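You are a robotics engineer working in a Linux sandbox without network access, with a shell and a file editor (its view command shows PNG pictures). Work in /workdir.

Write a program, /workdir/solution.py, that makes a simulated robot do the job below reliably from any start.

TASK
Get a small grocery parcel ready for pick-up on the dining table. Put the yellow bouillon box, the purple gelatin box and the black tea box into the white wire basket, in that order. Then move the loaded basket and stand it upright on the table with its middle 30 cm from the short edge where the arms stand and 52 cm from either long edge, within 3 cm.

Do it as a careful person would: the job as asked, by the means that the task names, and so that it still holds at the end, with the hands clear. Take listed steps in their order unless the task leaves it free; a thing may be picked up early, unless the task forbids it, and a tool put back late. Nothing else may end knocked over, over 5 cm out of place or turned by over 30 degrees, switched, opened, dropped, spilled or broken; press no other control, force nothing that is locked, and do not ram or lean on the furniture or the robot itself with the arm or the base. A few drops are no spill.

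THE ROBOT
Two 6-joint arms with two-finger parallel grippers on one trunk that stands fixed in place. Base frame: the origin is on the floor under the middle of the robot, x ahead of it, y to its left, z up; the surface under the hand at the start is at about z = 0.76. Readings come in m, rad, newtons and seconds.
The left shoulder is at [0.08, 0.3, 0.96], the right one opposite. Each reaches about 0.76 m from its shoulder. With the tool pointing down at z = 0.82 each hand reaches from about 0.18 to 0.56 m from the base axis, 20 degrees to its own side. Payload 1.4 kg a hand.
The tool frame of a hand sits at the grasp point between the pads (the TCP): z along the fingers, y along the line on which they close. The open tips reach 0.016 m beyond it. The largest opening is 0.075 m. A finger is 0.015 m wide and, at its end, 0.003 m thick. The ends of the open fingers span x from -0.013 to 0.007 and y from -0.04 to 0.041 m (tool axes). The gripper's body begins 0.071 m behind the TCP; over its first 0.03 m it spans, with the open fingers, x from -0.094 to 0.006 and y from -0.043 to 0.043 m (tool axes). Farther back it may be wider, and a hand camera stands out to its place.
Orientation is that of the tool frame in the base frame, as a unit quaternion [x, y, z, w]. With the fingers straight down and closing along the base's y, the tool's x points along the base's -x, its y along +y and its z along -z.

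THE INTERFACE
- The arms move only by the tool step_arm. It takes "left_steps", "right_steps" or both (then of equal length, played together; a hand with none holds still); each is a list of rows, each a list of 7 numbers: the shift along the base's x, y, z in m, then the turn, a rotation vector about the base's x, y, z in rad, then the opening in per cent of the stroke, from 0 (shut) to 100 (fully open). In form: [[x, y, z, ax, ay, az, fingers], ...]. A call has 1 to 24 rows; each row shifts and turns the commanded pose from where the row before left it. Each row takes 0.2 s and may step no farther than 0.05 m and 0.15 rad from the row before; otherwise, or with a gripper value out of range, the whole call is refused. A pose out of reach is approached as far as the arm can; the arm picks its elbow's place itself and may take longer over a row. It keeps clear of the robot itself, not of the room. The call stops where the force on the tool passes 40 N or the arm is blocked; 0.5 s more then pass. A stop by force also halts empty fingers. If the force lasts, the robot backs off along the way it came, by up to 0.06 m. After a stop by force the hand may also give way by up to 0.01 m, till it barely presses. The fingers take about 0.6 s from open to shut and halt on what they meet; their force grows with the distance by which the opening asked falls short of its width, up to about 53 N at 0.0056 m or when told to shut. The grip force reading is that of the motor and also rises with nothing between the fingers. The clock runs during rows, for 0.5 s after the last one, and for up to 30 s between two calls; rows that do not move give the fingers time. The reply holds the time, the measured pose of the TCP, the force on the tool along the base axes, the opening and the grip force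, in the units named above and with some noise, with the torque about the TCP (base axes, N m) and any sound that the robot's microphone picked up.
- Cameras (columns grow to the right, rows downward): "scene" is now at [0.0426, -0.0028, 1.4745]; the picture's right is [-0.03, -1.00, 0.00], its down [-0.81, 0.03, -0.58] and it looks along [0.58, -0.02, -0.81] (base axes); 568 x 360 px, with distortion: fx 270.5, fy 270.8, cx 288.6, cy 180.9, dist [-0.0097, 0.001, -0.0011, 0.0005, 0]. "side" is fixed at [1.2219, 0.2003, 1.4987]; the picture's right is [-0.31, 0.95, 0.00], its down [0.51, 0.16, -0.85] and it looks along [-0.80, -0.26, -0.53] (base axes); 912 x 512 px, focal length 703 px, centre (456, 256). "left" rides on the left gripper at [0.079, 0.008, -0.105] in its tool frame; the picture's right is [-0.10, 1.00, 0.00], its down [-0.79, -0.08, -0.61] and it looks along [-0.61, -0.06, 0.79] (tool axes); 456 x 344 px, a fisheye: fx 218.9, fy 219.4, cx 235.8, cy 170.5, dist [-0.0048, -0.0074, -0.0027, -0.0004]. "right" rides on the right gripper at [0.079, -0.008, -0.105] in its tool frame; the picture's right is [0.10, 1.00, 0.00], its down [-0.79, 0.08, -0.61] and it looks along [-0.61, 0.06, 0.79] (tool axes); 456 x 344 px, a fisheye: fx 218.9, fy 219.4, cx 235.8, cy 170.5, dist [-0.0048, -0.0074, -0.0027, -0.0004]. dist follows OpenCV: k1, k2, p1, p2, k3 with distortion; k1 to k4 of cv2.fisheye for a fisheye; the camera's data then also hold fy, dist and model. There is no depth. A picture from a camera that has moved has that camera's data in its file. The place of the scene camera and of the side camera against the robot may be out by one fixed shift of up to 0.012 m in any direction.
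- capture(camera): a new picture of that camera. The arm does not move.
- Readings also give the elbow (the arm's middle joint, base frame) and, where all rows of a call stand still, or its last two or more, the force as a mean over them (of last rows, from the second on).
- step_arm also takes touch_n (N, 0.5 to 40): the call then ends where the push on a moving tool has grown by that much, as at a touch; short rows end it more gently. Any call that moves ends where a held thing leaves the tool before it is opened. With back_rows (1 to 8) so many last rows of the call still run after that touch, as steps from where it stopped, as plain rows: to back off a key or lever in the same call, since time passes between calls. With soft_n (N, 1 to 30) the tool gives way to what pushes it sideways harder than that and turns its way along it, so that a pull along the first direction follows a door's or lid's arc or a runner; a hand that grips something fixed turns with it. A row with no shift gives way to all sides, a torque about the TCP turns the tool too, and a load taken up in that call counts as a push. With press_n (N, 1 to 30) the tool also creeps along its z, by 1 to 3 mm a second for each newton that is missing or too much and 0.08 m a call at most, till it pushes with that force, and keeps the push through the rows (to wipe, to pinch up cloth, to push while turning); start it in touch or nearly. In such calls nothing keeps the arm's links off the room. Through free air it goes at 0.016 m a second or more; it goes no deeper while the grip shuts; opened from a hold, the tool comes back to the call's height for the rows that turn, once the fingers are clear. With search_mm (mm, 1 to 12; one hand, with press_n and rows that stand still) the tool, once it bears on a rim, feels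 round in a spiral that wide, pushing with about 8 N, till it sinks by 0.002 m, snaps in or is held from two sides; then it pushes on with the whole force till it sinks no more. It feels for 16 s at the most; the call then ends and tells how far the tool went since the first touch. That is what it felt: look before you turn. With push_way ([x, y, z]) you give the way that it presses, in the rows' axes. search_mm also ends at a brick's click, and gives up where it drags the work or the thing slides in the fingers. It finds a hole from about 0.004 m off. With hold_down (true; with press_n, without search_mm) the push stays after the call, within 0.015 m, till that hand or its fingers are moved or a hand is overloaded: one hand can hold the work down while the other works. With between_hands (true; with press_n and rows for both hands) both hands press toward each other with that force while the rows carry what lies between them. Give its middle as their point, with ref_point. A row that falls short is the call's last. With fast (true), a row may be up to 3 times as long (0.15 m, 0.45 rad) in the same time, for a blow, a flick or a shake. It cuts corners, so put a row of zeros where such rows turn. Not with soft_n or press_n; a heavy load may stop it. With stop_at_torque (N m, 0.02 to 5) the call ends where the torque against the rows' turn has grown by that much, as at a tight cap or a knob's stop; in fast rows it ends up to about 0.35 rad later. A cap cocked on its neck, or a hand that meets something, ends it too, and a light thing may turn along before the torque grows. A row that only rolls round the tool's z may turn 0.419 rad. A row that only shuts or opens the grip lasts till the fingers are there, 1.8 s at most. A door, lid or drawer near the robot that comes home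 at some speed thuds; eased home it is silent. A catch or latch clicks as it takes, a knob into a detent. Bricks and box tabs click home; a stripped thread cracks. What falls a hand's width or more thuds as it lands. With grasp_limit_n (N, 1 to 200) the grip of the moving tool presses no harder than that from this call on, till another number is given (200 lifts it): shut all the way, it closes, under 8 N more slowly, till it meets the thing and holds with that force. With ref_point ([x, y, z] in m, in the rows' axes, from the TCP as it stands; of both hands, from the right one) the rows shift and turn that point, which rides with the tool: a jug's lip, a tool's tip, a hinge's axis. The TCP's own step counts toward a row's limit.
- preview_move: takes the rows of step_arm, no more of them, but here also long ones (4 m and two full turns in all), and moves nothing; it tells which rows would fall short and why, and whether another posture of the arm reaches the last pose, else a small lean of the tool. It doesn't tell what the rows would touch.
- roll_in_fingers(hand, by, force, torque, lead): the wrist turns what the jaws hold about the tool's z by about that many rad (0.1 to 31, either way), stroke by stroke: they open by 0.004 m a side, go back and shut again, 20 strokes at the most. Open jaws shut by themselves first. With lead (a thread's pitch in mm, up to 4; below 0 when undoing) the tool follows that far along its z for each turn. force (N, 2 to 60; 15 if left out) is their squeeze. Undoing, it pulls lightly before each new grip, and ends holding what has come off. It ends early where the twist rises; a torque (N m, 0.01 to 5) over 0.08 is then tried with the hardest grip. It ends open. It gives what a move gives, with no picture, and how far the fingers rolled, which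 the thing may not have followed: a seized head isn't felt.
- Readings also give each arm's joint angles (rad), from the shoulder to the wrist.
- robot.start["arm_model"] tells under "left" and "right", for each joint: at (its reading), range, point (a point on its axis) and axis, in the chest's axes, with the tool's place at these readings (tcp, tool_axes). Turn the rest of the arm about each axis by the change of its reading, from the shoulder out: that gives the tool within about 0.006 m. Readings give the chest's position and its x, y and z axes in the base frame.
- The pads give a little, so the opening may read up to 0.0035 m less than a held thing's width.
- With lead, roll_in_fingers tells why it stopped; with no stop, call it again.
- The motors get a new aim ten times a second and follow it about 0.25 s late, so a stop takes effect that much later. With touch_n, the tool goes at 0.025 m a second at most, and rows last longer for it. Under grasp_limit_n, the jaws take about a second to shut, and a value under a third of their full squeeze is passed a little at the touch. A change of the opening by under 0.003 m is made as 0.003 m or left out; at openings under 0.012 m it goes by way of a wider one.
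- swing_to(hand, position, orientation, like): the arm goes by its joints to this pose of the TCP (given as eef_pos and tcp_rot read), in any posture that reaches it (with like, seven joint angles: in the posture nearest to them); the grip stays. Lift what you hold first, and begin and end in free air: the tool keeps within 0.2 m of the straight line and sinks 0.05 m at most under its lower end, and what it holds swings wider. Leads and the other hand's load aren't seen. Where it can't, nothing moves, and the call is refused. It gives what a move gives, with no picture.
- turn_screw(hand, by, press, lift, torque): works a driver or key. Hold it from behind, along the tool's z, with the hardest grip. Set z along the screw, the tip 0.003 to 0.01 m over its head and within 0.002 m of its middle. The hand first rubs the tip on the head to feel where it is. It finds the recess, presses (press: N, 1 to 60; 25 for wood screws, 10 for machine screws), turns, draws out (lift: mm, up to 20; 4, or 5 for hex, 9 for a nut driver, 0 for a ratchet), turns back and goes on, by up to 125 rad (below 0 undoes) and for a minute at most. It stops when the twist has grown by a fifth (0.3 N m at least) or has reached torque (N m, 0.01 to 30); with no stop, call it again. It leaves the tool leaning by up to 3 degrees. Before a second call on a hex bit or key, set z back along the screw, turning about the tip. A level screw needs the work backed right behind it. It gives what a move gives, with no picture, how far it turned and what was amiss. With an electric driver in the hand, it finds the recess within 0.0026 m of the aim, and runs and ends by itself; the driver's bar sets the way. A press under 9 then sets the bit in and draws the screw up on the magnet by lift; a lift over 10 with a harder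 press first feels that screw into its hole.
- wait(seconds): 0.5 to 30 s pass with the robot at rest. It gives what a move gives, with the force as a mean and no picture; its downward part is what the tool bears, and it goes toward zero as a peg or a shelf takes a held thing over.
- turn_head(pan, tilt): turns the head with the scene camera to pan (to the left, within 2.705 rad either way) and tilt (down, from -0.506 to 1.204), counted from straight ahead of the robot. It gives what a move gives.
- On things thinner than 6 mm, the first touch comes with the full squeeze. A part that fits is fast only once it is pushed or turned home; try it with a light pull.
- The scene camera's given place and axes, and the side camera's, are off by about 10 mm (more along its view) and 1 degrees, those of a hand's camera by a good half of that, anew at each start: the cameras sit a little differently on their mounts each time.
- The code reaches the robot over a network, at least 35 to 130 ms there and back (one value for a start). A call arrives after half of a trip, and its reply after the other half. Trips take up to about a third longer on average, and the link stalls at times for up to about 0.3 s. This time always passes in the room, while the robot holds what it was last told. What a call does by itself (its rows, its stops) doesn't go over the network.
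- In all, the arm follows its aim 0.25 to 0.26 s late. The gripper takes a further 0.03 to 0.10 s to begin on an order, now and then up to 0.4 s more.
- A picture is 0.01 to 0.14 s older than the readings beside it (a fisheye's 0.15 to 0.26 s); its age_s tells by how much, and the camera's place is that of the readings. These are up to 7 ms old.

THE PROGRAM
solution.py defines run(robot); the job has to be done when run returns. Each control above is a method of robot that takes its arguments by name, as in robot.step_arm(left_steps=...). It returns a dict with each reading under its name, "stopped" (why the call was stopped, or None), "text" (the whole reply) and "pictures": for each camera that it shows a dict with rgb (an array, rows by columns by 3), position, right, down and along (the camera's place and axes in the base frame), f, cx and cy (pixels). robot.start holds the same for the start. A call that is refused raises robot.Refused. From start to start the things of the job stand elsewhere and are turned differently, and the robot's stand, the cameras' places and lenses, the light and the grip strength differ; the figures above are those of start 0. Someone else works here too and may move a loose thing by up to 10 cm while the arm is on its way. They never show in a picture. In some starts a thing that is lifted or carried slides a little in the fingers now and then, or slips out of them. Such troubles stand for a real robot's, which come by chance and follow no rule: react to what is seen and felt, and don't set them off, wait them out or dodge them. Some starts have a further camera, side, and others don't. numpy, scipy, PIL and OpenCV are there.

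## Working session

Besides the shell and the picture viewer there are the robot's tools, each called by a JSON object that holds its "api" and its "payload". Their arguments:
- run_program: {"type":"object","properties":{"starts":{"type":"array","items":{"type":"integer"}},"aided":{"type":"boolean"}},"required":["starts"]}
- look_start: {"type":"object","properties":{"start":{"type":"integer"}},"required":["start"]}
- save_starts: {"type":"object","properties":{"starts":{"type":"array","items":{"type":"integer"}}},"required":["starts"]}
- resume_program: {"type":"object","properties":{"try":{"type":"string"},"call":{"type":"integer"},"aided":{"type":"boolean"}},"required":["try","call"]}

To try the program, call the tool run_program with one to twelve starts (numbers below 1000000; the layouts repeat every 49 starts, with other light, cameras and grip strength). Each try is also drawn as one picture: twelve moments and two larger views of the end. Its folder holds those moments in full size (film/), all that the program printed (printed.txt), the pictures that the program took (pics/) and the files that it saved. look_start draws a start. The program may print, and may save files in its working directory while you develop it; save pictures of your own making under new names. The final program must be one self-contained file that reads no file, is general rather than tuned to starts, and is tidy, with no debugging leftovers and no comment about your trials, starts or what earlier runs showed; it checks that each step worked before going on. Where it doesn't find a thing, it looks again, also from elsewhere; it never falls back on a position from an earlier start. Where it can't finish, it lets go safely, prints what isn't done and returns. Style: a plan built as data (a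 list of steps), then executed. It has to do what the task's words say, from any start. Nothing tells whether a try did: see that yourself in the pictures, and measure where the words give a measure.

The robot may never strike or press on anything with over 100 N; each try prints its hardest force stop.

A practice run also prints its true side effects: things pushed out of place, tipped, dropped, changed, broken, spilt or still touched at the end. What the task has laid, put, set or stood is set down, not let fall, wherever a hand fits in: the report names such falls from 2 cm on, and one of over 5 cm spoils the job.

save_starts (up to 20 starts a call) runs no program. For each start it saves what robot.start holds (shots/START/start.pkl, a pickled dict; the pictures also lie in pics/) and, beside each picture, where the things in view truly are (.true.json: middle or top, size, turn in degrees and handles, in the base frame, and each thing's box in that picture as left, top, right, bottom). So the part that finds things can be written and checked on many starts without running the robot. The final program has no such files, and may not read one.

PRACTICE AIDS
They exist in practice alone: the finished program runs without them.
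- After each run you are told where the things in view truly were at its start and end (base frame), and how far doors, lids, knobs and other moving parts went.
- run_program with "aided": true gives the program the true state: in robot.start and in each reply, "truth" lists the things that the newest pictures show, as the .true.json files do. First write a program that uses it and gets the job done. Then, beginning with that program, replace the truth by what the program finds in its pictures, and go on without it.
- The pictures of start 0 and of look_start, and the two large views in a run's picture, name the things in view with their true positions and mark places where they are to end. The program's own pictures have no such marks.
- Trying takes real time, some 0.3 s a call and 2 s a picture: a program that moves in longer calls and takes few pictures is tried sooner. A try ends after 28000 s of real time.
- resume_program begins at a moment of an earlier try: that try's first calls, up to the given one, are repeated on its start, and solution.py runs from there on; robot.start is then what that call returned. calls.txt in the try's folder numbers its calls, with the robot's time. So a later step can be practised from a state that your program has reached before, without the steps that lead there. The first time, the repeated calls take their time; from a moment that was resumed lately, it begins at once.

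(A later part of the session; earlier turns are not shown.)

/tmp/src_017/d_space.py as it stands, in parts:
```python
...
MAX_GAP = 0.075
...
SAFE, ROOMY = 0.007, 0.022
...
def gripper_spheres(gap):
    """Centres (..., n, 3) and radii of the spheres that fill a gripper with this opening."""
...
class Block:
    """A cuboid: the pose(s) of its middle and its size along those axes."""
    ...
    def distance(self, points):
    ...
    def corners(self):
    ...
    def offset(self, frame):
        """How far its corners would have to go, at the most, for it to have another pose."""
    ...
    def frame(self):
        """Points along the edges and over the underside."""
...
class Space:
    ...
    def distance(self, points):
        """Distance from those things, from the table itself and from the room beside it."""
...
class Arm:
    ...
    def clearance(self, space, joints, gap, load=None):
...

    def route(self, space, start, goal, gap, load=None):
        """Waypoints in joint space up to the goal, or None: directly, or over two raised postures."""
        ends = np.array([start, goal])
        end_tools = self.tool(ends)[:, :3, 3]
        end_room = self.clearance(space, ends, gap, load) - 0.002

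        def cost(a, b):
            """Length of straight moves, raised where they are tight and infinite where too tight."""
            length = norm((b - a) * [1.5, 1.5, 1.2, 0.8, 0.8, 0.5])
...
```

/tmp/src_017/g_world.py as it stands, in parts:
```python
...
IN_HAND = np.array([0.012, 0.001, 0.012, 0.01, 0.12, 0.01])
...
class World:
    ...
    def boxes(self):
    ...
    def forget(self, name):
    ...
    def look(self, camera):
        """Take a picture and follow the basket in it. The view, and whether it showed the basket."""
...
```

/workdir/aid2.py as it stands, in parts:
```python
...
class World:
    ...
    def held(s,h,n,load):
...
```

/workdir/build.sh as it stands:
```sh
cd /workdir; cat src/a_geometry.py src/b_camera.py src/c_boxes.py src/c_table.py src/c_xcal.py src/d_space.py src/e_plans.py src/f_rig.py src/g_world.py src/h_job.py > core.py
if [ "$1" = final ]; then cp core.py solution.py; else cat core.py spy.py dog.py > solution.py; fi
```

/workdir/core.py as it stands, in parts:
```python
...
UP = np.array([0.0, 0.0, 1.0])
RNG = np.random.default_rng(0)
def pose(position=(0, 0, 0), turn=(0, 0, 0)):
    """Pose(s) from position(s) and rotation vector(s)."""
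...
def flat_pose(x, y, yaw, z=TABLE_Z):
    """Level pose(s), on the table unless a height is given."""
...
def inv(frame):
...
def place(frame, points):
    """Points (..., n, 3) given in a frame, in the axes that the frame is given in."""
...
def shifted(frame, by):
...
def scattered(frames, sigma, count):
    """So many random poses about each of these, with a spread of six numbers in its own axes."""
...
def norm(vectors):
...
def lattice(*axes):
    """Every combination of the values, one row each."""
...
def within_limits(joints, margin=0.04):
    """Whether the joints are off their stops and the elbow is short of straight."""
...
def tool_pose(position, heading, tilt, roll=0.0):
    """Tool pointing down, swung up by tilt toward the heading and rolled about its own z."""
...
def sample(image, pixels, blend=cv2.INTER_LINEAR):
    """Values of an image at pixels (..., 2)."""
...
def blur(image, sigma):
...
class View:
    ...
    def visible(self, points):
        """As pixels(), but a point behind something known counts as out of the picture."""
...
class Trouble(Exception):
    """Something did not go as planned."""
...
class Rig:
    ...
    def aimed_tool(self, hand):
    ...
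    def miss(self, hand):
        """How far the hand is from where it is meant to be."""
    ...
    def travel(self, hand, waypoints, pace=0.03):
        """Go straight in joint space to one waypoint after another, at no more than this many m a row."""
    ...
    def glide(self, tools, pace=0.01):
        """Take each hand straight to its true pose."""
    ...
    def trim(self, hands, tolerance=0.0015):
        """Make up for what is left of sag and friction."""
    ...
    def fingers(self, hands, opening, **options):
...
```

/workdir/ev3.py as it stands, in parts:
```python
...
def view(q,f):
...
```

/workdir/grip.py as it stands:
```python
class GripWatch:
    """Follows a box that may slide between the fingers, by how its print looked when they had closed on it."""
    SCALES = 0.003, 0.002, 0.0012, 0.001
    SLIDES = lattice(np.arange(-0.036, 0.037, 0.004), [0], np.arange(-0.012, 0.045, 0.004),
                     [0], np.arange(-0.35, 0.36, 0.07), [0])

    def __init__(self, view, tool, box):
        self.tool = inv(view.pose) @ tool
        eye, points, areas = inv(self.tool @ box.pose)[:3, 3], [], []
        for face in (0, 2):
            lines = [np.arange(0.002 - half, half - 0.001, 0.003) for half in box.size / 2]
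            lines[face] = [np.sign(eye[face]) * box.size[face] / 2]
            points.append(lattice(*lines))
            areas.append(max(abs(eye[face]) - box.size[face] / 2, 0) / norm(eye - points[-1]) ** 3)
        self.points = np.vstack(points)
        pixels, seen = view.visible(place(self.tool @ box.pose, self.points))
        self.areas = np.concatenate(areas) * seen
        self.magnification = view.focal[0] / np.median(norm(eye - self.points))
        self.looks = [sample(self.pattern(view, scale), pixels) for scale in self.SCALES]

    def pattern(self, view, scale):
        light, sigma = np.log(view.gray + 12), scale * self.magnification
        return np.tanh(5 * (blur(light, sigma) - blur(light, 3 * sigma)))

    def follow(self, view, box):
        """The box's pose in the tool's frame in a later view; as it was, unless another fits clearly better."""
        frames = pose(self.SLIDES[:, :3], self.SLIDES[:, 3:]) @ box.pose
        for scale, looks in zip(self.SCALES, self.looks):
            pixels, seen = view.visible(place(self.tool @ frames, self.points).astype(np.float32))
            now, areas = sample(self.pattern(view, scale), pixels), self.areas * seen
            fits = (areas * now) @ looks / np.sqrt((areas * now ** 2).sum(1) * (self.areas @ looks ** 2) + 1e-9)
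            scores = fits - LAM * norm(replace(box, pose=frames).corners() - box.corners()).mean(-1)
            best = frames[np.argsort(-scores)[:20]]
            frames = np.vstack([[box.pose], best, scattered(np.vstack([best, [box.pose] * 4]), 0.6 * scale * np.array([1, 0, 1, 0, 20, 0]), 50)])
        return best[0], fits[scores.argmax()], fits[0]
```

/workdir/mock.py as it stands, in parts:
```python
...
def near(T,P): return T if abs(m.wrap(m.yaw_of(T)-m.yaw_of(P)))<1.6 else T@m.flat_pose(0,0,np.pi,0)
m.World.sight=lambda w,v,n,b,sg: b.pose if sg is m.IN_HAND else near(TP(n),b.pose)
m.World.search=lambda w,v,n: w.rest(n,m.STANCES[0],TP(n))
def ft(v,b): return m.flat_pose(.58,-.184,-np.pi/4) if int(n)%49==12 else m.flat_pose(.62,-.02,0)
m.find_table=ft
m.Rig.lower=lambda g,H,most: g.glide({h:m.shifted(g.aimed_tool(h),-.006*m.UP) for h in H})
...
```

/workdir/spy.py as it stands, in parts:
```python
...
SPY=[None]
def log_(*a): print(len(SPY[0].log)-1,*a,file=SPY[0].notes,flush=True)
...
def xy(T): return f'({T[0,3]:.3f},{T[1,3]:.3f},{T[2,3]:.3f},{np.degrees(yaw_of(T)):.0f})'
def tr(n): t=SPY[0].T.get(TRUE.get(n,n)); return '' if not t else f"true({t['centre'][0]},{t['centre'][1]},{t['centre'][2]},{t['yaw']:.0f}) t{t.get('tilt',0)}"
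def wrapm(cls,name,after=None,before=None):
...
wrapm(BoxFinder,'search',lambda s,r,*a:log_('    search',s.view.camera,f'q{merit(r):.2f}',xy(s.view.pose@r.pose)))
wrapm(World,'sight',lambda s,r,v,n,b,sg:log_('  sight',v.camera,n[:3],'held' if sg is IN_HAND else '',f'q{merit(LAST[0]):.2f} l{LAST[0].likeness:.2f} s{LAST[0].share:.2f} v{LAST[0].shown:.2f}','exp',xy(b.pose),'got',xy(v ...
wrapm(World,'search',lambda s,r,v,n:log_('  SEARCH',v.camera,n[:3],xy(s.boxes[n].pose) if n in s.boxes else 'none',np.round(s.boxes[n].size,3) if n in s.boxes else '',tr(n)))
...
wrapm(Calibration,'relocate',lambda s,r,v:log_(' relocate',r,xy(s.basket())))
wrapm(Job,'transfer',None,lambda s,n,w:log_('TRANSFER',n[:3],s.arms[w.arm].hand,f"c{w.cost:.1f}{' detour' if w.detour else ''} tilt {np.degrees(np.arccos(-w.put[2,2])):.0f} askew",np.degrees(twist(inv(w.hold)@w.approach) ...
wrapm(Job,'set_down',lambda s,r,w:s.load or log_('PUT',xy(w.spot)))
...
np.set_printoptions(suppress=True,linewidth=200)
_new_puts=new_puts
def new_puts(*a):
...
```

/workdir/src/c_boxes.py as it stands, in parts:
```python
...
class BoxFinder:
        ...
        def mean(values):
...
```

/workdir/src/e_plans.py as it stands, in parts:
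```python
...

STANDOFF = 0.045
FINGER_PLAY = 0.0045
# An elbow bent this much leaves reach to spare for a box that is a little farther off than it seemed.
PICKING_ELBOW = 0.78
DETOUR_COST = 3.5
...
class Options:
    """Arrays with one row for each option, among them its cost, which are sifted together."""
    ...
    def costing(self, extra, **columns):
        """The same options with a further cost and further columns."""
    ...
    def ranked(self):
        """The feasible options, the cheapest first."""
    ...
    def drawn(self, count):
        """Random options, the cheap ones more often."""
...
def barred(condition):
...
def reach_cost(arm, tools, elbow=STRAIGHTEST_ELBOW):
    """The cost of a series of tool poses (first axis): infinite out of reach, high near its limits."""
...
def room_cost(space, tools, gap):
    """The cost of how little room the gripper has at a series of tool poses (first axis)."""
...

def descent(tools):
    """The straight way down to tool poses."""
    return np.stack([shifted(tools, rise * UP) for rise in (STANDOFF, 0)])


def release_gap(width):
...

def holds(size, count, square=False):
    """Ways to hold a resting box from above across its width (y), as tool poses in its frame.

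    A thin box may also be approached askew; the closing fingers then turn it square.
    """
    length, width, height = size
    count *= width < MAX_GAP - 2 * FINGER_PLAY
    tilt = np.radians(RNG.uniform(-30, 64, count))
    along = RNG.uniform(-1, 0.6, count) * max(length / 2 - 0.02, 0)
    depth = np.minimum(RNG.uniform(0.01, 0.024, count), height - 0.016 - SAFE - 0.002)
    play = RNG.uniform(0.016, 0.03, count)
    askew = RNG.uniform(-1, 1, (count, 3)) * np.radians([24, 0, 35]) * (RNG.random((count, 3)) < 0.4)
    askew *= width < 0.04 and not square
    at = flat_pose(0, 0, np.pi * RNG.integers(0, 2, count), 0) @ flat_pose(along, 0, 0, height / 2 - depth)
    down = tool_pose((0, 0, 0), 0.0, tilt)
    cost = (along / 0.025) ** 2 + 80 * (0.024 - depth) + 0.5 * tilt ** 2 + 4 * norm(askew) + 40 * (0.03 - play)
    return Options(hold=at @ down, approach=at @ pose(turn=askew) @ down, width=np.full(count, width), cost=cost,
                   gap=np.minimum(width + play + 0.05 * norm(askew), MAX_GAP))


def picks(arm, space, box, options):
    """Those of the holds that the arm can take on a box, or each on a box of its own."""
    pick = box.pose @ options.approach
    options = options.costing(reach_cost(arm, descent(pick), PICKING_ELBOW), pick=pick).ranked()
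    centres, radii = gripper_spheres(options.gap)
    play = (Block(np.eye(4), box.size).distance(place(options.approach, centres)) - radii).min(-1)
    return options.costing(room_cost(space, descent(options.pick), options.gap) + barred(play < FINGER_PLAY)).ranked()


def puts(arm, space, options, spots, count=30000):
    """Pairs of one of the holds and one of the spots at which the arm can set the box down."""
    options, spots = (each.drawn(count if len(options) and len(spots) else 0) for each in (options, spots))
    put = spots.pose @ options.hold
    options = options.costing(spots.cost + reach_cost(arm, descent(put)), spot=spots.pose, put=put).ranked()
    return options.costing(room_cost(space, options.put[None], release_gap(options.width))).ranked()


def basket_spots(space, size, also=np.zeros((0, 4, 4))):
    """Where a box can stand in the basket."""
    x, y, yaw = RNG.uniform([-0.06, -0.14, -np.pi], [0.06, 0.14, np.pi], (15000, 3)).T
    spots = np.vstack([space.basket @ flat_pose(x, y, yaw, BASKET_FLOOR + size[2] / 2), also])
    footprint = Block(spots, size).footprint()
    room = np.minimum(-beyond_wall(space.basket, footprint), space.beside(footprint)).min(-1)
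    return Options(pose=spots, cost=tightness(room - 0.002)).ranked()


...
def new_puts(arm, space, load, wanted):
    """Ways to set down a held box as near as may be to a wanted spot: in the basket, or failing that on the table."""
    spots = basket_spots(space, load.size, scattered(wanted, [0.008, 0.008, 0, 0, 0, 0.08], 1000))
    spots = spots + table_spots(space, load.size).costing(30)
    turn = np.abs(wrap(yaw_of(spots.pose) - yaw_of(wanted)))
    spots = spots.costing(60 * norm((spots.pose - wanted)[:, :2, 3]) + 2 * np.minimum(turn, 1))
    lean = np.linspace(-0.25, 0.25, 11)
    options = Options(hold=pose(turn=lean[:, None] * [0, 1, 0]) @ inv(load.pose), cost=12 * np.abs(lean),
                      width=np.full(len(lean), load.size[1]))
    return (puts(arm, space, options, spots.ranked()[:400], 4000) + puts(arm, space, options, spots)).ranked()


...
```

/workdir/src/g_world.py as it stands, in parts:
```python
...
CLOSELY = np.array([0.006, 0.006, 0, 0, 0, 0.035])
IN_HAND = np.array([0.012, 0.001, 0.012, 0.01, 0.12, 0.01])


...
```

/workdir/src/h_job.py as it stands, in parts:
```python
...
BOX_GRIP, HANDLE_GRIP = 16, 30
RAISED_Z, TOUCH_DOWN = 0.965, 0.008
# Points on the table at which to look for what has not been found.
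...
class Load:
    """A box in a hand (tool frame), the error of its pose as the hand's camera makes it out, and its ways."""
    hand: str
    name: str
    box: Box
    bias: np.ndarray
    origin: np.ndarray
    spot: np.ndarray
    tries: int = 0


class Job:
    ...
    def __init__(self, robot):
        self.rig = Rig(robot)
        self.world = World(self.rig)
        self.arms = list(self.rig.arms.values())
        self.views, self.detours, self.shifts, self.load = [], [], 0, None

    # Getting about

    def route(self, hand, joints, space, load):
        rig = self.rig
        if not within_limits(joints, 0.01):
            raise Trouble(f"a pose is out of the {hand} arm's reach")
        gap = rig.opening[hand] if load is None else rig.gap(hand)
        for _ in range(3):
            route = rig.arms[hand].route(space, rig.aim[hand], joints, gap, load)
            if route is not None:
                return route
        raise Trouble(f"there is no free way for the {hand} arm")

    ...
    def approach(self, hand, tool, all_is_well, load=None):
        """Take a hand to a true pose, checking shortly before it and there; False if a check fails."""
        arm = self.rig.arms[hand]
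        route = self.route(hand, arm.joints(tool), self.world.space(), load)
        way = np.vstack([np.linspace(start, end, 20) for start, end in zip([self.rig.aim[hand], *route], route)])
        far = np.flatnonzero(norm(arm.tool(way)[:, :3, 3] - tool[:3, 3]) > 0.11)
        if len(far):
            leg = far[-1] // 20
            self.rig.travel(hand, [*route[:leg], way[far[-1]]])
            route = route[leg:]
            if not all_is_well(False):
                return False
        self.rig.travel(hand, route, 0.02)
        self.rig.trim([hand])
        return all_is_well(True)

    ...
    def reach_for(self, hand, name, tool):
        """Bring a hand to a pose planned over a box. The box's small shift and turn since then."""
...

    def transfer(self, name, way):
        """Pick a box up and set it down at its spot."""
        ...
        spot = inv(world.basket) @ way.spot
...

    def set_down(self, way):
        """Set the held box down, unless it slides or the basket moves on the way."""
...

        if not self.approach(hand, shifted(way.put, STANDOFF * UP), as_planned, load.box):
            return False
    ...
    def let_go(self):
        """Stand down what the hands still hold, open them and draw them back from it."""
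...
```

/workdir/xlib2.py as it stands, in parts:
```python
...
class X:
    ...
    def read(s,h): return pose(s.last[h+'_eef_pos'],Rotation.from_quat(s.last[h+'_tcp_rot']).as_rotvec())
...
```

```bash
cd /workdir && rm -rf /tmp/src_018 && cp -r src /tmp/src_018 && python3 - <<'E'
def sub(f,a,b):
    f='src/'+f; s=open(f).read(); assert s.count(a)==1,(f,a,s.count(a)); open(f,'w').write(s.replace(a,b))
open('src/c_boxes.py','a').write('''
class GripWatch:
    """Follows a box that may slide between the fingers, by how its print looked when they had closed on it."""
    SCALES = 0.003, 0.002, 0.0012, 0.001
    SLIDES = lattice(np.arange(-0.036, 0.037, 0.004), [0], np.arange(-0.012, 0.045, 0.004),
                     [0], np.arange(-0.35, 0.36, 0.07), [0])

    def __init__(self, view, tool, box):
        self.tool = inv(view.pose) @ tool
        eye, points, areas = inv(self.tool @ box.pose)[:3, 3], [], []
        for face in (0, 2):
            lines = [np.arange(0.002 - half, half - 0.001, 0.003) for half in box.size / 2]
            lines[face] = [np.copysign(box.size[face] / 2, eye[face])]
            points.append(lattice(*lines))
            areas.append(max(abs(eye[face]) - box.size[face] / 2, 0) / norm(eye - points[-1]) ** 3)
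        self.points = np.vstack(points)
        pixels, seen = view.visible(place(self.tool @ box.pose, self.points))
        self.areas = np.concatenate(areas) * seen
        self.magnification = view.focal[0] / np.median(norm(eye - self.points))
        self.looks = [sample(self.pattern(view, scale), pixels) for scale in self.SCALES]

    def pattern(self, view, scale):
        light, sigma = np.log(view.gray + 12), scale * self.magnification
        return np.tanh(5 * (blur(light, sigma) - blur(light, 3 * sigma)))

    def follow(self, view, box):
        """The box's pose in the tool's frame in a later view; as it was, unless another fits clearly better."""
        frames = pose(self.SLIDES[:, :3], self.SLIDES[:, 3:]) @ box.pose
        for scale, looks in zip(self.SCALES, self.looks):
            pixels, seen = view.visible(place(self.tool @ frames, self.points).astype(np.float32))
            now, areas = sample(self.pattern(view, scale), pixels), self.areas * seen
            fits = (areas * now) @ looks / np.sqrt((areas * now ** 2).sum(1) * (self.areas @ looks ** 2) + 1e-9)
            slides = norm(replace(box, pose=frames).corners() - box.corners()).mean(-1)
            best = frames[np.argsort(6 * slides - fits)[:20]]
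            near = scattered(np.vstack([best, [box.pose] * 4]), 0.6 * scale * np.array([1, 0, 1, 0, 20, 0]), 50)
            frames = np.vstack([[box.pose], best, near])
        return best[0]

''')
sub('d_space.py','''    def route(self, space, start, goal, gap, load=None):''','''    def way_out(self, space, joints, gap, load=None):
        """The tool's pose after a short straight move, up or back, that gains the most room."""
        tool = self.tool(joints)
        ways = np.vstack([UP, -tool[:3, 2], UP - tool[:3, 2] + 0.6 * RNG.normal(size=(200, 3))])
        tools = pose(np.linspace(0.005, 0.04, 8)[:, None, None] * ways / norm(ways)[:, None]) @ tool
        joints = self.joints(tools)
        room = np.where(within_limits(joints, 0.01), self.clearance(space, joints, gap, load), -1)
        return tools[-1, (room.mean(0) + 3 * room.min(0)).argmax()]

    def route(self, space, start, goal, gap, load=None):''')
# plans
sub('e_plans.py','''STANDOFF = 0.045
FINGER_PLAY = 0.0045
''','''STANDOFF = 0.045
FINGER_PLAY = 0.0045
SNUG_LEAN, SNUG_PUSH = 0.28, 0.013
''')
sub('e_plans.py','''def descent(tools):
    """The straight way down to tool poses."""
    return np.stack([shifted(tools, rise * UP) for rise in (STANDOFF, 0)])
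''','''def descent(tools, rises):
    """The straight way down to tool poses."""
    return np.stack([shifted(tools, rises[:, None] * UP), tools])
''')
s=open('src/e_plans.py').read()
a=s.index('def holds(size'); b=s.index('def basket_spots')
s=s[:a]+'''def holds(size, count, square=False):
    """Ways to hold a resting box from above across its width (y), as tool poses in its frame.

    A thin box may also be approached askew; the closing fingers then turn it square. A box that
    all but fills the jaws is approached leaning, with one finger down beside it and the other above it.
    """
    length, width, height = size
    count *= width < MAX_GAP - 0.002
    tilt = np.radians(RNG.uniform(-30, 64, count))
    along = RNG.uniform(-1, 0.6, count) * max(length / 2 - 0.02, 0)
    depth = np.minimum(RNG.uniform(0.014, 0.036, count), height - 0.016 - SAFE - 0.002)
    play = RNG.uniform(0.016, 0.03, count)
    askew = RNG.uniform(-1, 1, (count, 3)) * np.radians([24, 0, 35]) * (RNG.random((count, 3)) < 0.4)
    askew *= width < 0.04 and not square
    sidle = RNG.choice([-1.0, 1.0], count) * (width > MAX_GAP - 2 * FINGER_PLAY)
    low_tip = pose(np.outer(sidle, [0, -MAX_GAP / 2, 0]) - 0.015 * UP)
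    lean = low_tip @ pose(np.outer(sidle, [0, -SNUG_PUSH / 2, 0]), np.outer(sidle, [SNUG_LEAN, 0, 0])) @ inv(low_tip)
    at = flat_pose(0, 0, np.pi * RNG.integers(0, 2, count), 0) @ flat_pose(along, 0, 0, height / 2 - depth)
    down = tool_pose((0, 0, 0), 0.0, tilt)
    cost = (along / 0.025) ** 2 + 80 * (0.024 - depth) + 0.5 * tilt ** 2 + 4 * norm(askew) + 40 * (0.03 - play)
    return Options(hold=at @ down, approach=at @ lean @ pose(turn=askew) @ down, sidle=sidle, cost=cost,
                   width=np.full(count, width), gap=np.minimum(width + play + 0.05 * norm(askew), MAX_GAP),
                   rise=np.maximum(depth + 0.021, 0.035))


def picks(arm, space, box, options):
    """Those of the holds that the arm can take on a box, or each on a box of its own."""
    pick = box.pose @ options.approach
    tools = np.concatenate([descent(pick, options.rise), [box.pose @ options.hold]])
    options = options.costing(reach_cost(arm, tools, PICKING_ELBOW), pick=pick).ranked()
    centres, radii = gripper_spheres(options.gap)
    play = (Block(np.eye(4), box.size).distance(place(options.approach, centres)) - radii).min(-1)
    return options.costing(room_cost(space, descent(options.pick, options.rise), options.gap)
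                           + barred(play < FINGER_PLAY)).ranked()


def puts(arm, space, options, spots, count=30000):
    """Pairs of one of the holds and one of the spots at which the arm can set the box down."""
    options, spots = (each.drawn(count if len(options) and len(spots) else 0) for each in (options, spots))
    put = spots.pose @ options.hold
    options = options.costing(spots.cost + reach_cost(arm, descent(put, options.rise)), spot=spots.pose, put=put)
    options = options.ranked()
    return options.costing(room_cost(space, options.put[None], release_gap(options.width))).ranked()


'''+s[b:]
open('src/e_plans.py','w').write(s)
sub('e_plans.py','''                      width=np.full(len(lean), load.size[1]))''','''                      width=np.full(len(lean), load.size[1]), rise=np.full(len(lean), STANDOFF))''')
sub('g_world.py','''IN_HAND = np.array([0.012, 0.001, 0.012, 0.01, 0.12, 0.01])
''','')
# job
sub('h_job.py','''    """A box in a hand (tool frame), the error of its pose as the hand's camera makes it out, and its ways."""
    hand: str
    name: str
    box: Box
    bias: np.ndarray
    origin: np.ndarray
    spot: np.ndarray
    tries: int = 0
''','''    """A box in a hand (tool frame), and the spot that it is bound for (basket frame)."""
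    hand: str
    name: str
    box: Box
    watch: GripWatch
    spot: np.ndarray

    @property
    def depth(self):
        """How far below its top the box is held."""
        return self.box.size[2] / 2 - inv(self.box.pose)[2, 3]
''')
sub('h_job.py','''        self.views, self.detours, self.shifts, self.load = [], [], 0, None
''','''        self.views, self.detours, self.shifts, self.regrips, self.load = [], [], 0, 0, None
''')
s=open('src/h_job.py').read()
a=s.index('    def route(self'); b=s.index('        way = np.vstack([np.linspace')
s=s[:a]+'''    def route(self, hand, joints, load=None):
        """Waypoints to a posture. A hand that is too close to something to find any first backs out."""
        rig, arm, space = self.rig, self.rig.arms[hand], self.world.space()
        if not within_limits(joints, 0.01):
            raise Trouble(f"a pose is out of the {hand} arm's reach")
        gap = rig.opening[hand] if load is None else rig.gap(hand)
        for _ in range(4):
            route = arm.route(space, rig.aim[hand], joints, gap, load)
            if route is not None:
                return route
            if arm.clearance(space, rig.aim[hand], gap, load) < ROOMY:
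                rig.glide({hand: arm.way_out(space, rig.aim[hand], gap, load)})
        raise Trouble(f"there is no free way for the {hand} arm")

    def go(self, hand, joints):
        self.rig.travel(hand, self.route(hand, joints))

    def approach(self, hand, tool, all_is_well, load=None):
        """Take a hand to a true pose, checking shortly before it and there; False if a check fails."""
        arm = self.rig.arms[hand]
        route = self.route(hand, arm.joints(tool), load)
'''+s[b:]
a=s.index('    def transfer(self'); b=s.index('    def set_down(self')
s=s[:a]+'''    def grip(self, hand, name, way):
        """Bring the fingers down on both sides of a box and close them."""
        rig = self.rig
        rig.fingers([hand], way.gap)
        pick = self.reach_for(hand, name, shifted(way.pick, way.rise * UP)) @ way.pick
        rig.glide({hand: shifted(pick, way.rise * UP)})
        rig.trim([hand])
        rig.glide({hand: pick})
        rig.trim([hand])
        if way.sidle:
            hold = self.world.boxes[name].pose @ way.hold
            push = way.sidle * SNUG_PUSH * hold[:3, 1]
            rig.glide({hand: shifted(pick, push)}, 0.003)
            rig.glide({hand: shifted(hold, 0.8 * push)}, 0.004)
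            rig.trim([hand])
        if rig.miss(hand) > 0.011:
            rig.glide({hand: shifted(rig.aimed_tool(hand), way.rise * UP)})
            raise Trouble("the fingers did not get down beside it")
        rig.fingers([hand], 0.0, grasp_limit_n=BOX_GRIP)
        if abs(rig.gap(hand) - way.width) > 0.006:
            raise Trouble("the fingers did not close on it")

    def transfer(self, name, way):
        """Pick a box up and set it down at its spot; or, if it slides far as it is lifted, back where it was."""
        rig, world, hand = self.rig, self.world, self.arms[way.arm].hand
        spot = inv(world.basket) @ way.spot
        self.grip(hand, name, way)
        box = replace(world.boxes[name], pose=inv(way.hold))
        world.forget(name)
        world.handled.add(name)
        self.load = Load(hand, name, box, GripWatch(world.look(hand)[0], rig.tool(hand), box), spot)
        rig.glide({hand: shifted(rig.aimed_tool(hand), way.rise * UP)})
        if self.sits_still():
            return self.set_down(way)
        if self.load.depth < FIRM_DEPTH and self.regrips < 3:
            self.regrips += 1
            self.let_go()
        return False

    def sits_still(self):
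        """Whether the held box is still where it was in the fingers."""
        load = self.load
        if not self.holds_box():
            raise Trouble("it has slipped out of the fingers")
        found = load.watch.follow(self.world.look(load.hand)[0], load.box)
        slid = load.box.offset(found) > 0.008
        if slid:
            load.box = replace(load.box, pose=found)
        return not slid

    def holds_box(self):
        return self.load is not None and self.rig.gap(self.load.hand) > self.load.box.size[1] - 0.008

    def new_way(self):
        """A way to set the held box down as near as may be to its spot."""
        load, world = self.load, self.world
        ways = new_puts(self.rig.arms[load.hand], world.space(), load.box, world.basket @ load.spot)
        if not len(ways):
            raise Trouble("there is no place to set it down")
        return ways[0]

'''+s[b:]
s=s.replace('shifted(way.put, STANDOFF * UP)','shifted(way.put, way.rise * UP)')
s=s.replace('RAISED_Z, TOUCH_DOWN = 0.965, 0.008','RAISED_Z, TOUCH_DOWN, FIRM_DEPTH = 0.965, 0.008, 0.01')
open('src/h_job.py','w').write(s)
s=open('spy.py').read()
s=s.replace("'held' if sg is IN_HAND else ''","''")
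s=s.replace("_new_puts=new_puts","""wrapm(GripWatch,'follow',lambda s,r,v,b:log_('  held',SPY[0].job.load.name[:3],f'off{1000*b.offset(r):.0f} depth {1000*(b.size[2]/2-inv(r)[2,3]):.0f}',xy(SPY[0].job.rig.tool(v.camera)@r),tr(SPY[0].job.load.name)))
wrapm(Arm,'way_out',lambda s,r,sp,j,*a:log_('WAYOUT',s.hand,(r-s.tool(j))[:3,3].round(3)))
wrapm(Job,'let_go',None,lambda s:log_('LETGO'))
_new_puts=new_puts""")
s=s.replace("tilt {np.degrees(np.arccos(-w.put[2,2])):.0f} askew","tilt {np.degrees(np.arccos(-w.put[2,2])):.0f} rise {1000*w.rise:.0f} askew")
open('spy.py','w').write(s)
E
sh build.sh; sed -i 's/ if sg is m.IN_HAND else / if 0 else /; s/^m.find_table=ft/m.find_table=ft; m.GripWatch.follow=lambda s,v,b:b.pose/' mock.py
export OMP_NUM_THREADS=1 OPENBLAS_NUM_THREADS=1; (timeout 250 python3 mock.py 18 12 2>&1 | cut -c1-170 | grep -v "^the loaded" | head -40) & (timeout 250 python3 mock.py 15 28 2>&1 | cut -c1-170| grep -v "^the loaded" | head -40); wait
for r in 019_start1008:75:112 015_start5:76:125; do IFS=: read a b c <<< $r; echo == $a; awk -v b=$b -v c=$c '$1>=b && $1<=c' runs/$a/notes.txt | grep -E "bou|search|TROUB" | cut -c1-170; done
```

```text
53 TRANSFER bou left c9.5 tilt 51 rise 45 askew [0. 0. 0.] (0.590,0.189,0.802,-119)
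92 TRANSFER gel right c7.3 tilt 58 rise 45 askew [-0.  0. -0.] (0.625,0.112,0.803,-125)
134 TRANSFER tea right c-0.7 detour tilt 25 rise 57 askew [ 0. -0.  0.] (0.401,-0.134,0.797,93)
173 TRANSFER tea left c1.9 tilt 41 rise 55 askew [ 0.  0. -0.] (0.565,-0.001,0.803,109)
218 CARRY (0.584,0.089,0.760,0) (0.620,-0.020,0.760,0) [0.1, 0.1]
256 TROUBLE it can be neither taken nor drawn nearer
261 TROUBLE it can be neither taken nor drawn nearer
266 TROUBLE it can be neither taken nor drawn nearer
271 TROUBLE it can be neither taken nor drawn nearer
276 TROUBLE it can be neither taken nor drawn nearer
281 TROUBLE it can be neither taken nor drawn nearer
286 TROUBLE it can be neither taken nor drawn nearer
291 TROUBLE it can be neither taken nor drawn nearer
51 TRANSFER bou left c0.3 tilt 51 rise 52 askew [ 0. -0. -0.] (0.489,0.137,0.802,-113)
92 TRANSFER gel right c-0.6 tilt 25 rise 54 askew [-0. -0. -0.] (0.423,0.065,0.803,116)
134 TRANSFER tea right c0.0 tilt 22 rise 55 askew [-0. -0. -0.] (0.456,-0.064,0.803,102)
173 CARRY (0.463,0.024,0.760,0) (0.620,-0.020,0.760,0) [0.1, 0.1]
213 CARRY (0.617,-0.022,0.760,0) (0.617,-0.197,0.760,-6) [0.2, 0.1]
252 TRANSFER bou right c13.8 tilt 45 rise 43 askew [17. -0. 17.] (0.588,-0.083,0.802,-96)
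295 TRANSFER gel left c-0.6 detour tilt 26 rise 57 askew [ 0. -0.  0.] (0.460,0.189,0.797,-156)
331 TRANSFER gel right c5.9 tilt 48 rise 56 askew [0. 0. 0.] (0.652,-0.165,0.803,-129)
376 TRANSFER tea right c-0.1 detour tilt 9 rise 56 askew [0. 0. 0.] (0.423,-0.425,0.797,-72)
413 TRANSFER tea right c1.8 tilt 51 rise 48 askew [ 0. -0.  0.] (0.619,-0.288,0.803,-62)
450 CARRY (0.615,-0.195,0.760,-6) (0.620,-0.020,0.760,-6) [0.2, 0.1]
Not done: the loaded basket at the pick-up place
293 table (0.620,-0.020,0.760,0) basket (0.617,-0.022,0.760,0) packed ['gel', 'tea'] cpu 17
MOCK OK 15 calls 180 pics 113
Not done: the loaded basket at the pick-up place
484 table (0.620,-0.020,0.760,0) basket (0.616,-0.019,0.760,-6) packed ['bou', 'gel'] cpu 30
MOCK OK 28 calls 321 pics 163
55 CARRY (0.608,-0.029,0.760,0) (0.449,-0.062,0.760,-2) [0.1, 0.1]
92 TRANSFER bou left c1.8 tilt 36 rise 57 askew [-0.  0. -0.] (0.457,-0.173,0.802,117)
134 TRANSFER gel right c2.7 tilt 12 rise 54 askew [0. 0. 0.] (0.408,0.038,0.803,-66)
174 TRANSFER tea right c1.4 tilt 56 rise 46 askew [-0. -0.  0.] (0.469,-0.049,0.803,-115)
216 CARRY (0.444,-0.062,0.760,-2) (0.620,-0.020,0.760,-2) [0.1, 0.1]
256 TRANSFER bou right c4.4 detour tilt 38 rise 57 askew [-10.   0.   8.] (0.419,-0.374,0.796,-98)
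292 TRANSFER bou right c43.7 tilt 49 rise 49 askew [-9. -0. -8.] (0.641,-0.018,0.802,57)
335 TRANSFER gel right c-0.9 detour tilt 10 rise 57 askew [ 0. -0. -0.] (0.501,-0.443,0.797,159)
377 TRANSFER gel right c13.2 tilt 55 rise 37 askew [-0. -0.  0.] (0.594,0.025,0.803,-105)
417 TRANSFER tea right c6.4 detour tilt 62 rise 36 askew [-0. -0.  0.] (0.405,-0.068,0.797,-88)
450 DRAG tea left c-4.8 (0.403,-0.068,0.797,-88) (0.418,0.058,0.797,-80) tip [ 17.   7. -11.] tilt 54 roll 0.04
456 TROUBLE things are not seen where they were
465 TRANSFER tea right c-0.5 tilt 13 rise 56 askew [-0. -0. -0.] (0.576,-0.184,0.803,77)
502 CARRY (0.579,-0.146,0.760,-13) (0.620,-0.020,0.760,-13) [0.2, 0.1]
51 TRANSFER bou left c7.4 tilt 60 rise 40 askew [0. 0. 0.] (0.659,0.141,0.802,20)
94 TRANSFER gel right c4.5 tilt 59 rise 40 askew [ 0.  0. -0.] (0.567,0.156,0.803,-132)
136 TRANSFER tea right c-0.7 detour tilt 9 rise 56 askew [ 0. -0.  0.] (0.364,-0.133,0.797,-78)
168 TRANSFER tea left c0.5 tilt 16 rise 54 askew [ 0. -0.  0.] (0.486,0.048,0.803,-118)
212 CARRY (0.555,0.101,0.760,-45) (0.580,-0.184,0.760,-30) [2.5, 0.0]
253 TRANSFER bou left c3.6 detour tilt 40 rise 44 askew [20.  0. 24.] (0.337,-0.156,0.796,-41)
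293 TRANSFER bou right c4.1 tilt 50 rise 54 askew [ 0. -0.  0.] (0.660,-0.105,0.802,38)
329 TRANSFER gel left c0.1 detour tilt 24 rise 53 askew [ 0. -0.  0.] (0.297,-0.192,0.797,75)
369 TRANSFER gel right c0.9 tilt 18 rise 57 askew [ 0. -0.  0.] (0.562,-0.146,0.803,-104)
408 TRANSFER tea right c1.7 tilt 24 rise 55 askew [ 0.  0. -0.] (0.539,-0.263,0.803,88)
Not done: the loaded basket at the pick-up place
536 table (0.620,-0.020,0.760,0) basket (0.618,-0.020,0.760,-13) packed ['bou', 'gel', 'tea'] cpu 18
MOCK OK 18 calls 358 pics 178
Done: the three boxes are in the basket, and it stands at the pick-up place.
451 table (0.580,-0.184,0.760,-45) basket (0.578,-0.184,0.760,-30) packed ['bou', 'gel', 'tea'] cpu 31
MOCK OK 12 calls 296 pics 155
== 019_start1008
75 TROUBLE stopped in row 5 (left hand): the held thing left the tool; the commanded pose is now the measured one
106   sight scene bou  q-0.00 l-0.12 s0.00 v0.50 exp (0.554,0.075,0.802,174) got (1.671,0.347,-6.936,-76)  true(0.408,0.009,0.778,-87) t90 FAIL
106     search scene q0.31 (0.392,0.007,0.801,104)
106   SEARCH scene bou (0.392,0.007,0.802,104) [0.085 0.024 0.072] true(0.408,0.009,0.778,-87) t90
108   sight left bou  q0.25 l0.56 s0.48 v0.59 exp (0.392,0.007,0.802,104) got (0.389,0.007,0.811,94) d15 true(0.408,0.009,0.778,-87) t90 
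110   sight scene bou  q0.26 l0.38 s0.69 v0.57 exp (0.389,0.007,0.802,94) got (0.387,0.005,0.801,92) d5 true(0.408,0.009,0.778,-87) t90 
== 015_start5
76 TROUBLE stopped in row 7 (left hand): the held thing left the tool; the commanded pose is now the measured one
113   sight scene bou  q0.13 l0.37 s0.38 v1.00 exp (0.528,0.065,0.802,-127) got (0.570,0.008,0.803,-124)  true(0.564,0.004,0.778,-94) t90 FAIL
113     search scene q0.27 (0.575,0.015,0.802,91)
113     search scene q0.19 (0.576,0.008,0.802,92)
113     search scene q0.42 (0.565,0.006,0.779,86)
113     search scene q0.19 (0.583,0.011,0.809,89)
113   SEARCH scene bou (0.565,0.006,0.778,86) [0.085 0.072 0.024] true(0.564,0.004,0.778,-94) t90
115   sight left bou  q0.17 l0.37 s0.47 v0.98 exp (0.564,0.006,0.778,86) got (0.571,-0.000,0.771,84)  true(0.564,0.004,0.778,-94) t90 FAIL
115     search left q0.02 (0.531,0.038,0.799,1)
115     search left q-0.00 (8.396,-2.397,-2.254,71)
115     search left q0.18 (0.571,-0.000,0.771,84)
115     search left q0.06 (0.521,0.037,0.808,-68)
115   SEARCH left bou none  true(0.564,0.004,0.778,-94) t90
117     search left q0.07 (0.522,0.039,0.803,178)
117     search left q0.08 (0.584,-0.012,0.802,164)
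117     search left q0.27 (0.568,0.004,0.777,86)
117     search left q0.04 (0.553,0.022,0.807,54)
117   SEARCH left bou (0.568,0.004,0.778,86) [0.085 0.072 0.024] true(0.564,0.004,0.778,-94) t90
119   sight left bou  q0.14 l0.26 s0.53 v0.96 exp (0.568,0.003,0.778,86) got (0.567,0.005,0.777,85)  true(0.564,0.004,0.778,-94) t90 FAIL
119     search left q0.06 (0.909,-0.506,0.795,127)
119     search left q-0.00 (6.992,-5.798,-0.467,47)
119     search left q0.15 (0.549,0.009,0.780,-96)
119     search left q0.04 (0.518,0.043,0.809,4)
119   SEARCH left bou none  true(0.564,0.004,0.778,-94) t90
122     search right q-0.00 (4.811,-4.154,-5.731,42)
122     search right q-0.00 (4.811,-4.154,-5.731,42)
122     search right q0.02 (0.471,-0.138,0.777,179)
122     search right q0.04 (0.545,-0.292,0.803,-89)
122   SEARCH right bou none  true(0.564,0.004,0.778,-94) t90
125     search left q-0.00 (5.384,0.164,-6.364,78)
125     search left q0.03 (0.668,-0.338,0.797,119)
125     search left q0.11 (0.625,-0.363,0.773,114)
125     search left q0.05 (0.498,0.072,0.809,137)
125   SEARCH left bou none  true(0.564,0.004,0.778,-94) t90
```

```bash
cd /workdir && ls src && wc -l src/* && cat src/g_world.py
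```

```text
a_geometry.py
b_camera.py
c_boxes.py
c_table.py
c_xcal.py
d_space.py
e_plans.py
f_rig.py
g_world.py
h_job.py
   181 src/a_geometry.py
   262 src/b_camera.py
   202 src/c_boxes.py
    32 src/c_table.py
   128 src/c_xcal.py
   211 src/d_space.py
   356 src/e_plans.py
   141 src/f_rig.py
   112 src/g_world.py
   445 src/h_job.py
  2070 total

# ---------------------------------------------------------------------------- what is where

# How a box can rest: upright, upside down, flat or on end. Each turns its carton's axes into a block's.
STANCES = pose(turn=np.pi / 2 * np.array([(0, 0, 0), (2, 0, 0), (1, 0, 0), (0, 1, 0)]))
SEEN, CLEARLY_SEEN = 0.17, 0.3
# How uncertain a box's pose is before a look, in its own axes.
ROUGHLY = np.array([0.01, 0.01, 0, 0, 0, 0.12])
CLOSELY = np.array([0.006, 0.006, 0, 0, 0, 0.035])


@dataclass
class Box(Block):
    """One of the grocery boxes as a block with x along its length and z up, when it rests."""
    stance: np.ndarray


def resting_box(name, stance, basket, x, y, yaw):
    """A box, or many, resting on the table or on the basket's floor."""
    size = np.abs(stance[:3, :3]) @ CARTONS[name].size
    frames = flat_pose(x, y, yaw, TABLE_Z + size[2] / 2)
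    inside = beyond_wall(basket, frames[..., None, :3, 3]) < 0
    return Box(shifted(frames, inside * BASKET_FLOOR * UP), size, stance)


class World:
    """What the pictures have shown: the table, the basket, the boxes in it and the boxes elsewhere."""

    def __init__(self, rig):
        self.rig, self.calibration = rig, rig.calibration
        self.table, self.loose, self.packed, self.handled = np.eye(4), {}, {}, set()

    @property
    def basket(self):
        return self.calibration.basket()

    @property
    def boxes(self):
        return self.loose | {name: replace(box, pose=self.basket @ box.pose) for name, box in self.packed.items()}

    def space(self, *without):
        return Space(self.table, self.basket, [box for name, box in self.boxes.items() if name not in without])

    def forget(self, name):
        self.loose.pop(name, None)
        self.packed.pop(name, None)

    def note(self, name, box):
        self.forget(name)
        if beyond_wall(self.basket, box.middle[None])[0] < 0:
            self.packed[name] = replace(box, pose=inv(self.basket) @ box.pose)
        else:
            self.loose[name] = box

    def look(self, camera):
        """Take a picture and follow the basket in it. The view, and whether it showed the basket."""
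        view = self.rig.picture(camera)
        self.calibration.loosen_basket(0.001, 0.003)
        clear = view.behind([box.corners() for box in self.boxes.values()])
        seen = self.calibration.track(clear) or camera == "scene" and self.calibration.relocate(clear)
        view.pose = self.calibration.camera(view)
        return view.behind(rods=wire_rods(self.basket)), seen

    def finder(self, view, name):
        others = [box.corners() for other, box in self.boxes.items() if other != name]
        return BoxFinder(view.behind(others), CARTONS[name])

    def in_sight(self, view, name):
        """Whether a view should show a box, if it is where it is believed to be."""
        box = self.boxes[name]
        return self.finder(view, name).shows(box.pose @ box.stance) > 0.6

    def sight(self, view, name, box, sigma):
        """The pose of a box that is expected about there, or None if the view does not show it there."""
        turned = np.abs(box.stance[:3, :3].T)
        sighting = self.finder(view, name).track(box.pose @ box.stance, np.r_[turned @ sigma[:3], turned @ sigma[3:]])
        return view.pose @ sighting.pose @ inv(box.stance) if merit(sighting) > SEEN else None

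    def rest(self, name, stance, frame):
        self.note(name, resting_box(name, stance, self.basket, frame[0, 3], frame[1, 3], yaw_of(frame)))

    def confirm(self, view, name, sigma=ROUGHLY):
        """Whether a box is seen about where it was. A distant view only corrects what is clearly off."""
        box = self.boxes.get(name)
        found = None if box is None else self.sight(view, name, box, sigma)
        if found is not None and (view.camera in SIDE or stride(box.pose, found) > 0.015):
            self.rest(name, box.stance, found)
        return found is not None

    def resting_places(self, name, stance, yaws):
        """Where a box might rest: on the table, or in the basket once it has been in a hand."""
        places = lattice(np.arange(0.2, 1.0, 0.011), np.arange(-0.7, 0.7, 0.011), [TABLE_Z])
        half_width = (np.abs(stance[:3, :3]) @ CARTONS[name].size)[:2].min() / 2
        beyond = beyond_wall(self.basket, places)
        free = (np.abs(beyond) if name in self.handled else beyond) > half_width - 0.01
        places = places[free & (self.space().on_table(places) > -0.01)]
        return resting_box(name, stance, self.basket, places[:, :1], places[:, 1:2], yaws).pose.reshape(-1, 4, 4)

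    def search(self, view, name):
        """Look for a box anywhere, resting in any way, and note where it seems to be."""
        finder, found = self.finder(view, name), []
        for number, stance in enumerate(STANCES):
            yaws = np.radians(np.arange(0, 180 if number < 2 else 360, 15))
            turned = np.abs(stance[:3, :3].T)
            sighting = finder.search(self.resting_places(name, stance, yaws) @ stance,
                                     np.r_[turned @ ROUGHLY[:3], turned @ ROUGHLY[3:]])
            found.append((merit(sighting) * (0.85 if number else 1), number, view.pose @ sighting.pose @ inv(stance)))
            if found[0][0] > CLEARLY_SEEN:
                break
        sureness, number, frame = max(found)
        if sureness > (CLEARLY_SEEN if name in self.boxes else SEEN):
            self.rest(name, STANCES[number], frame)
```

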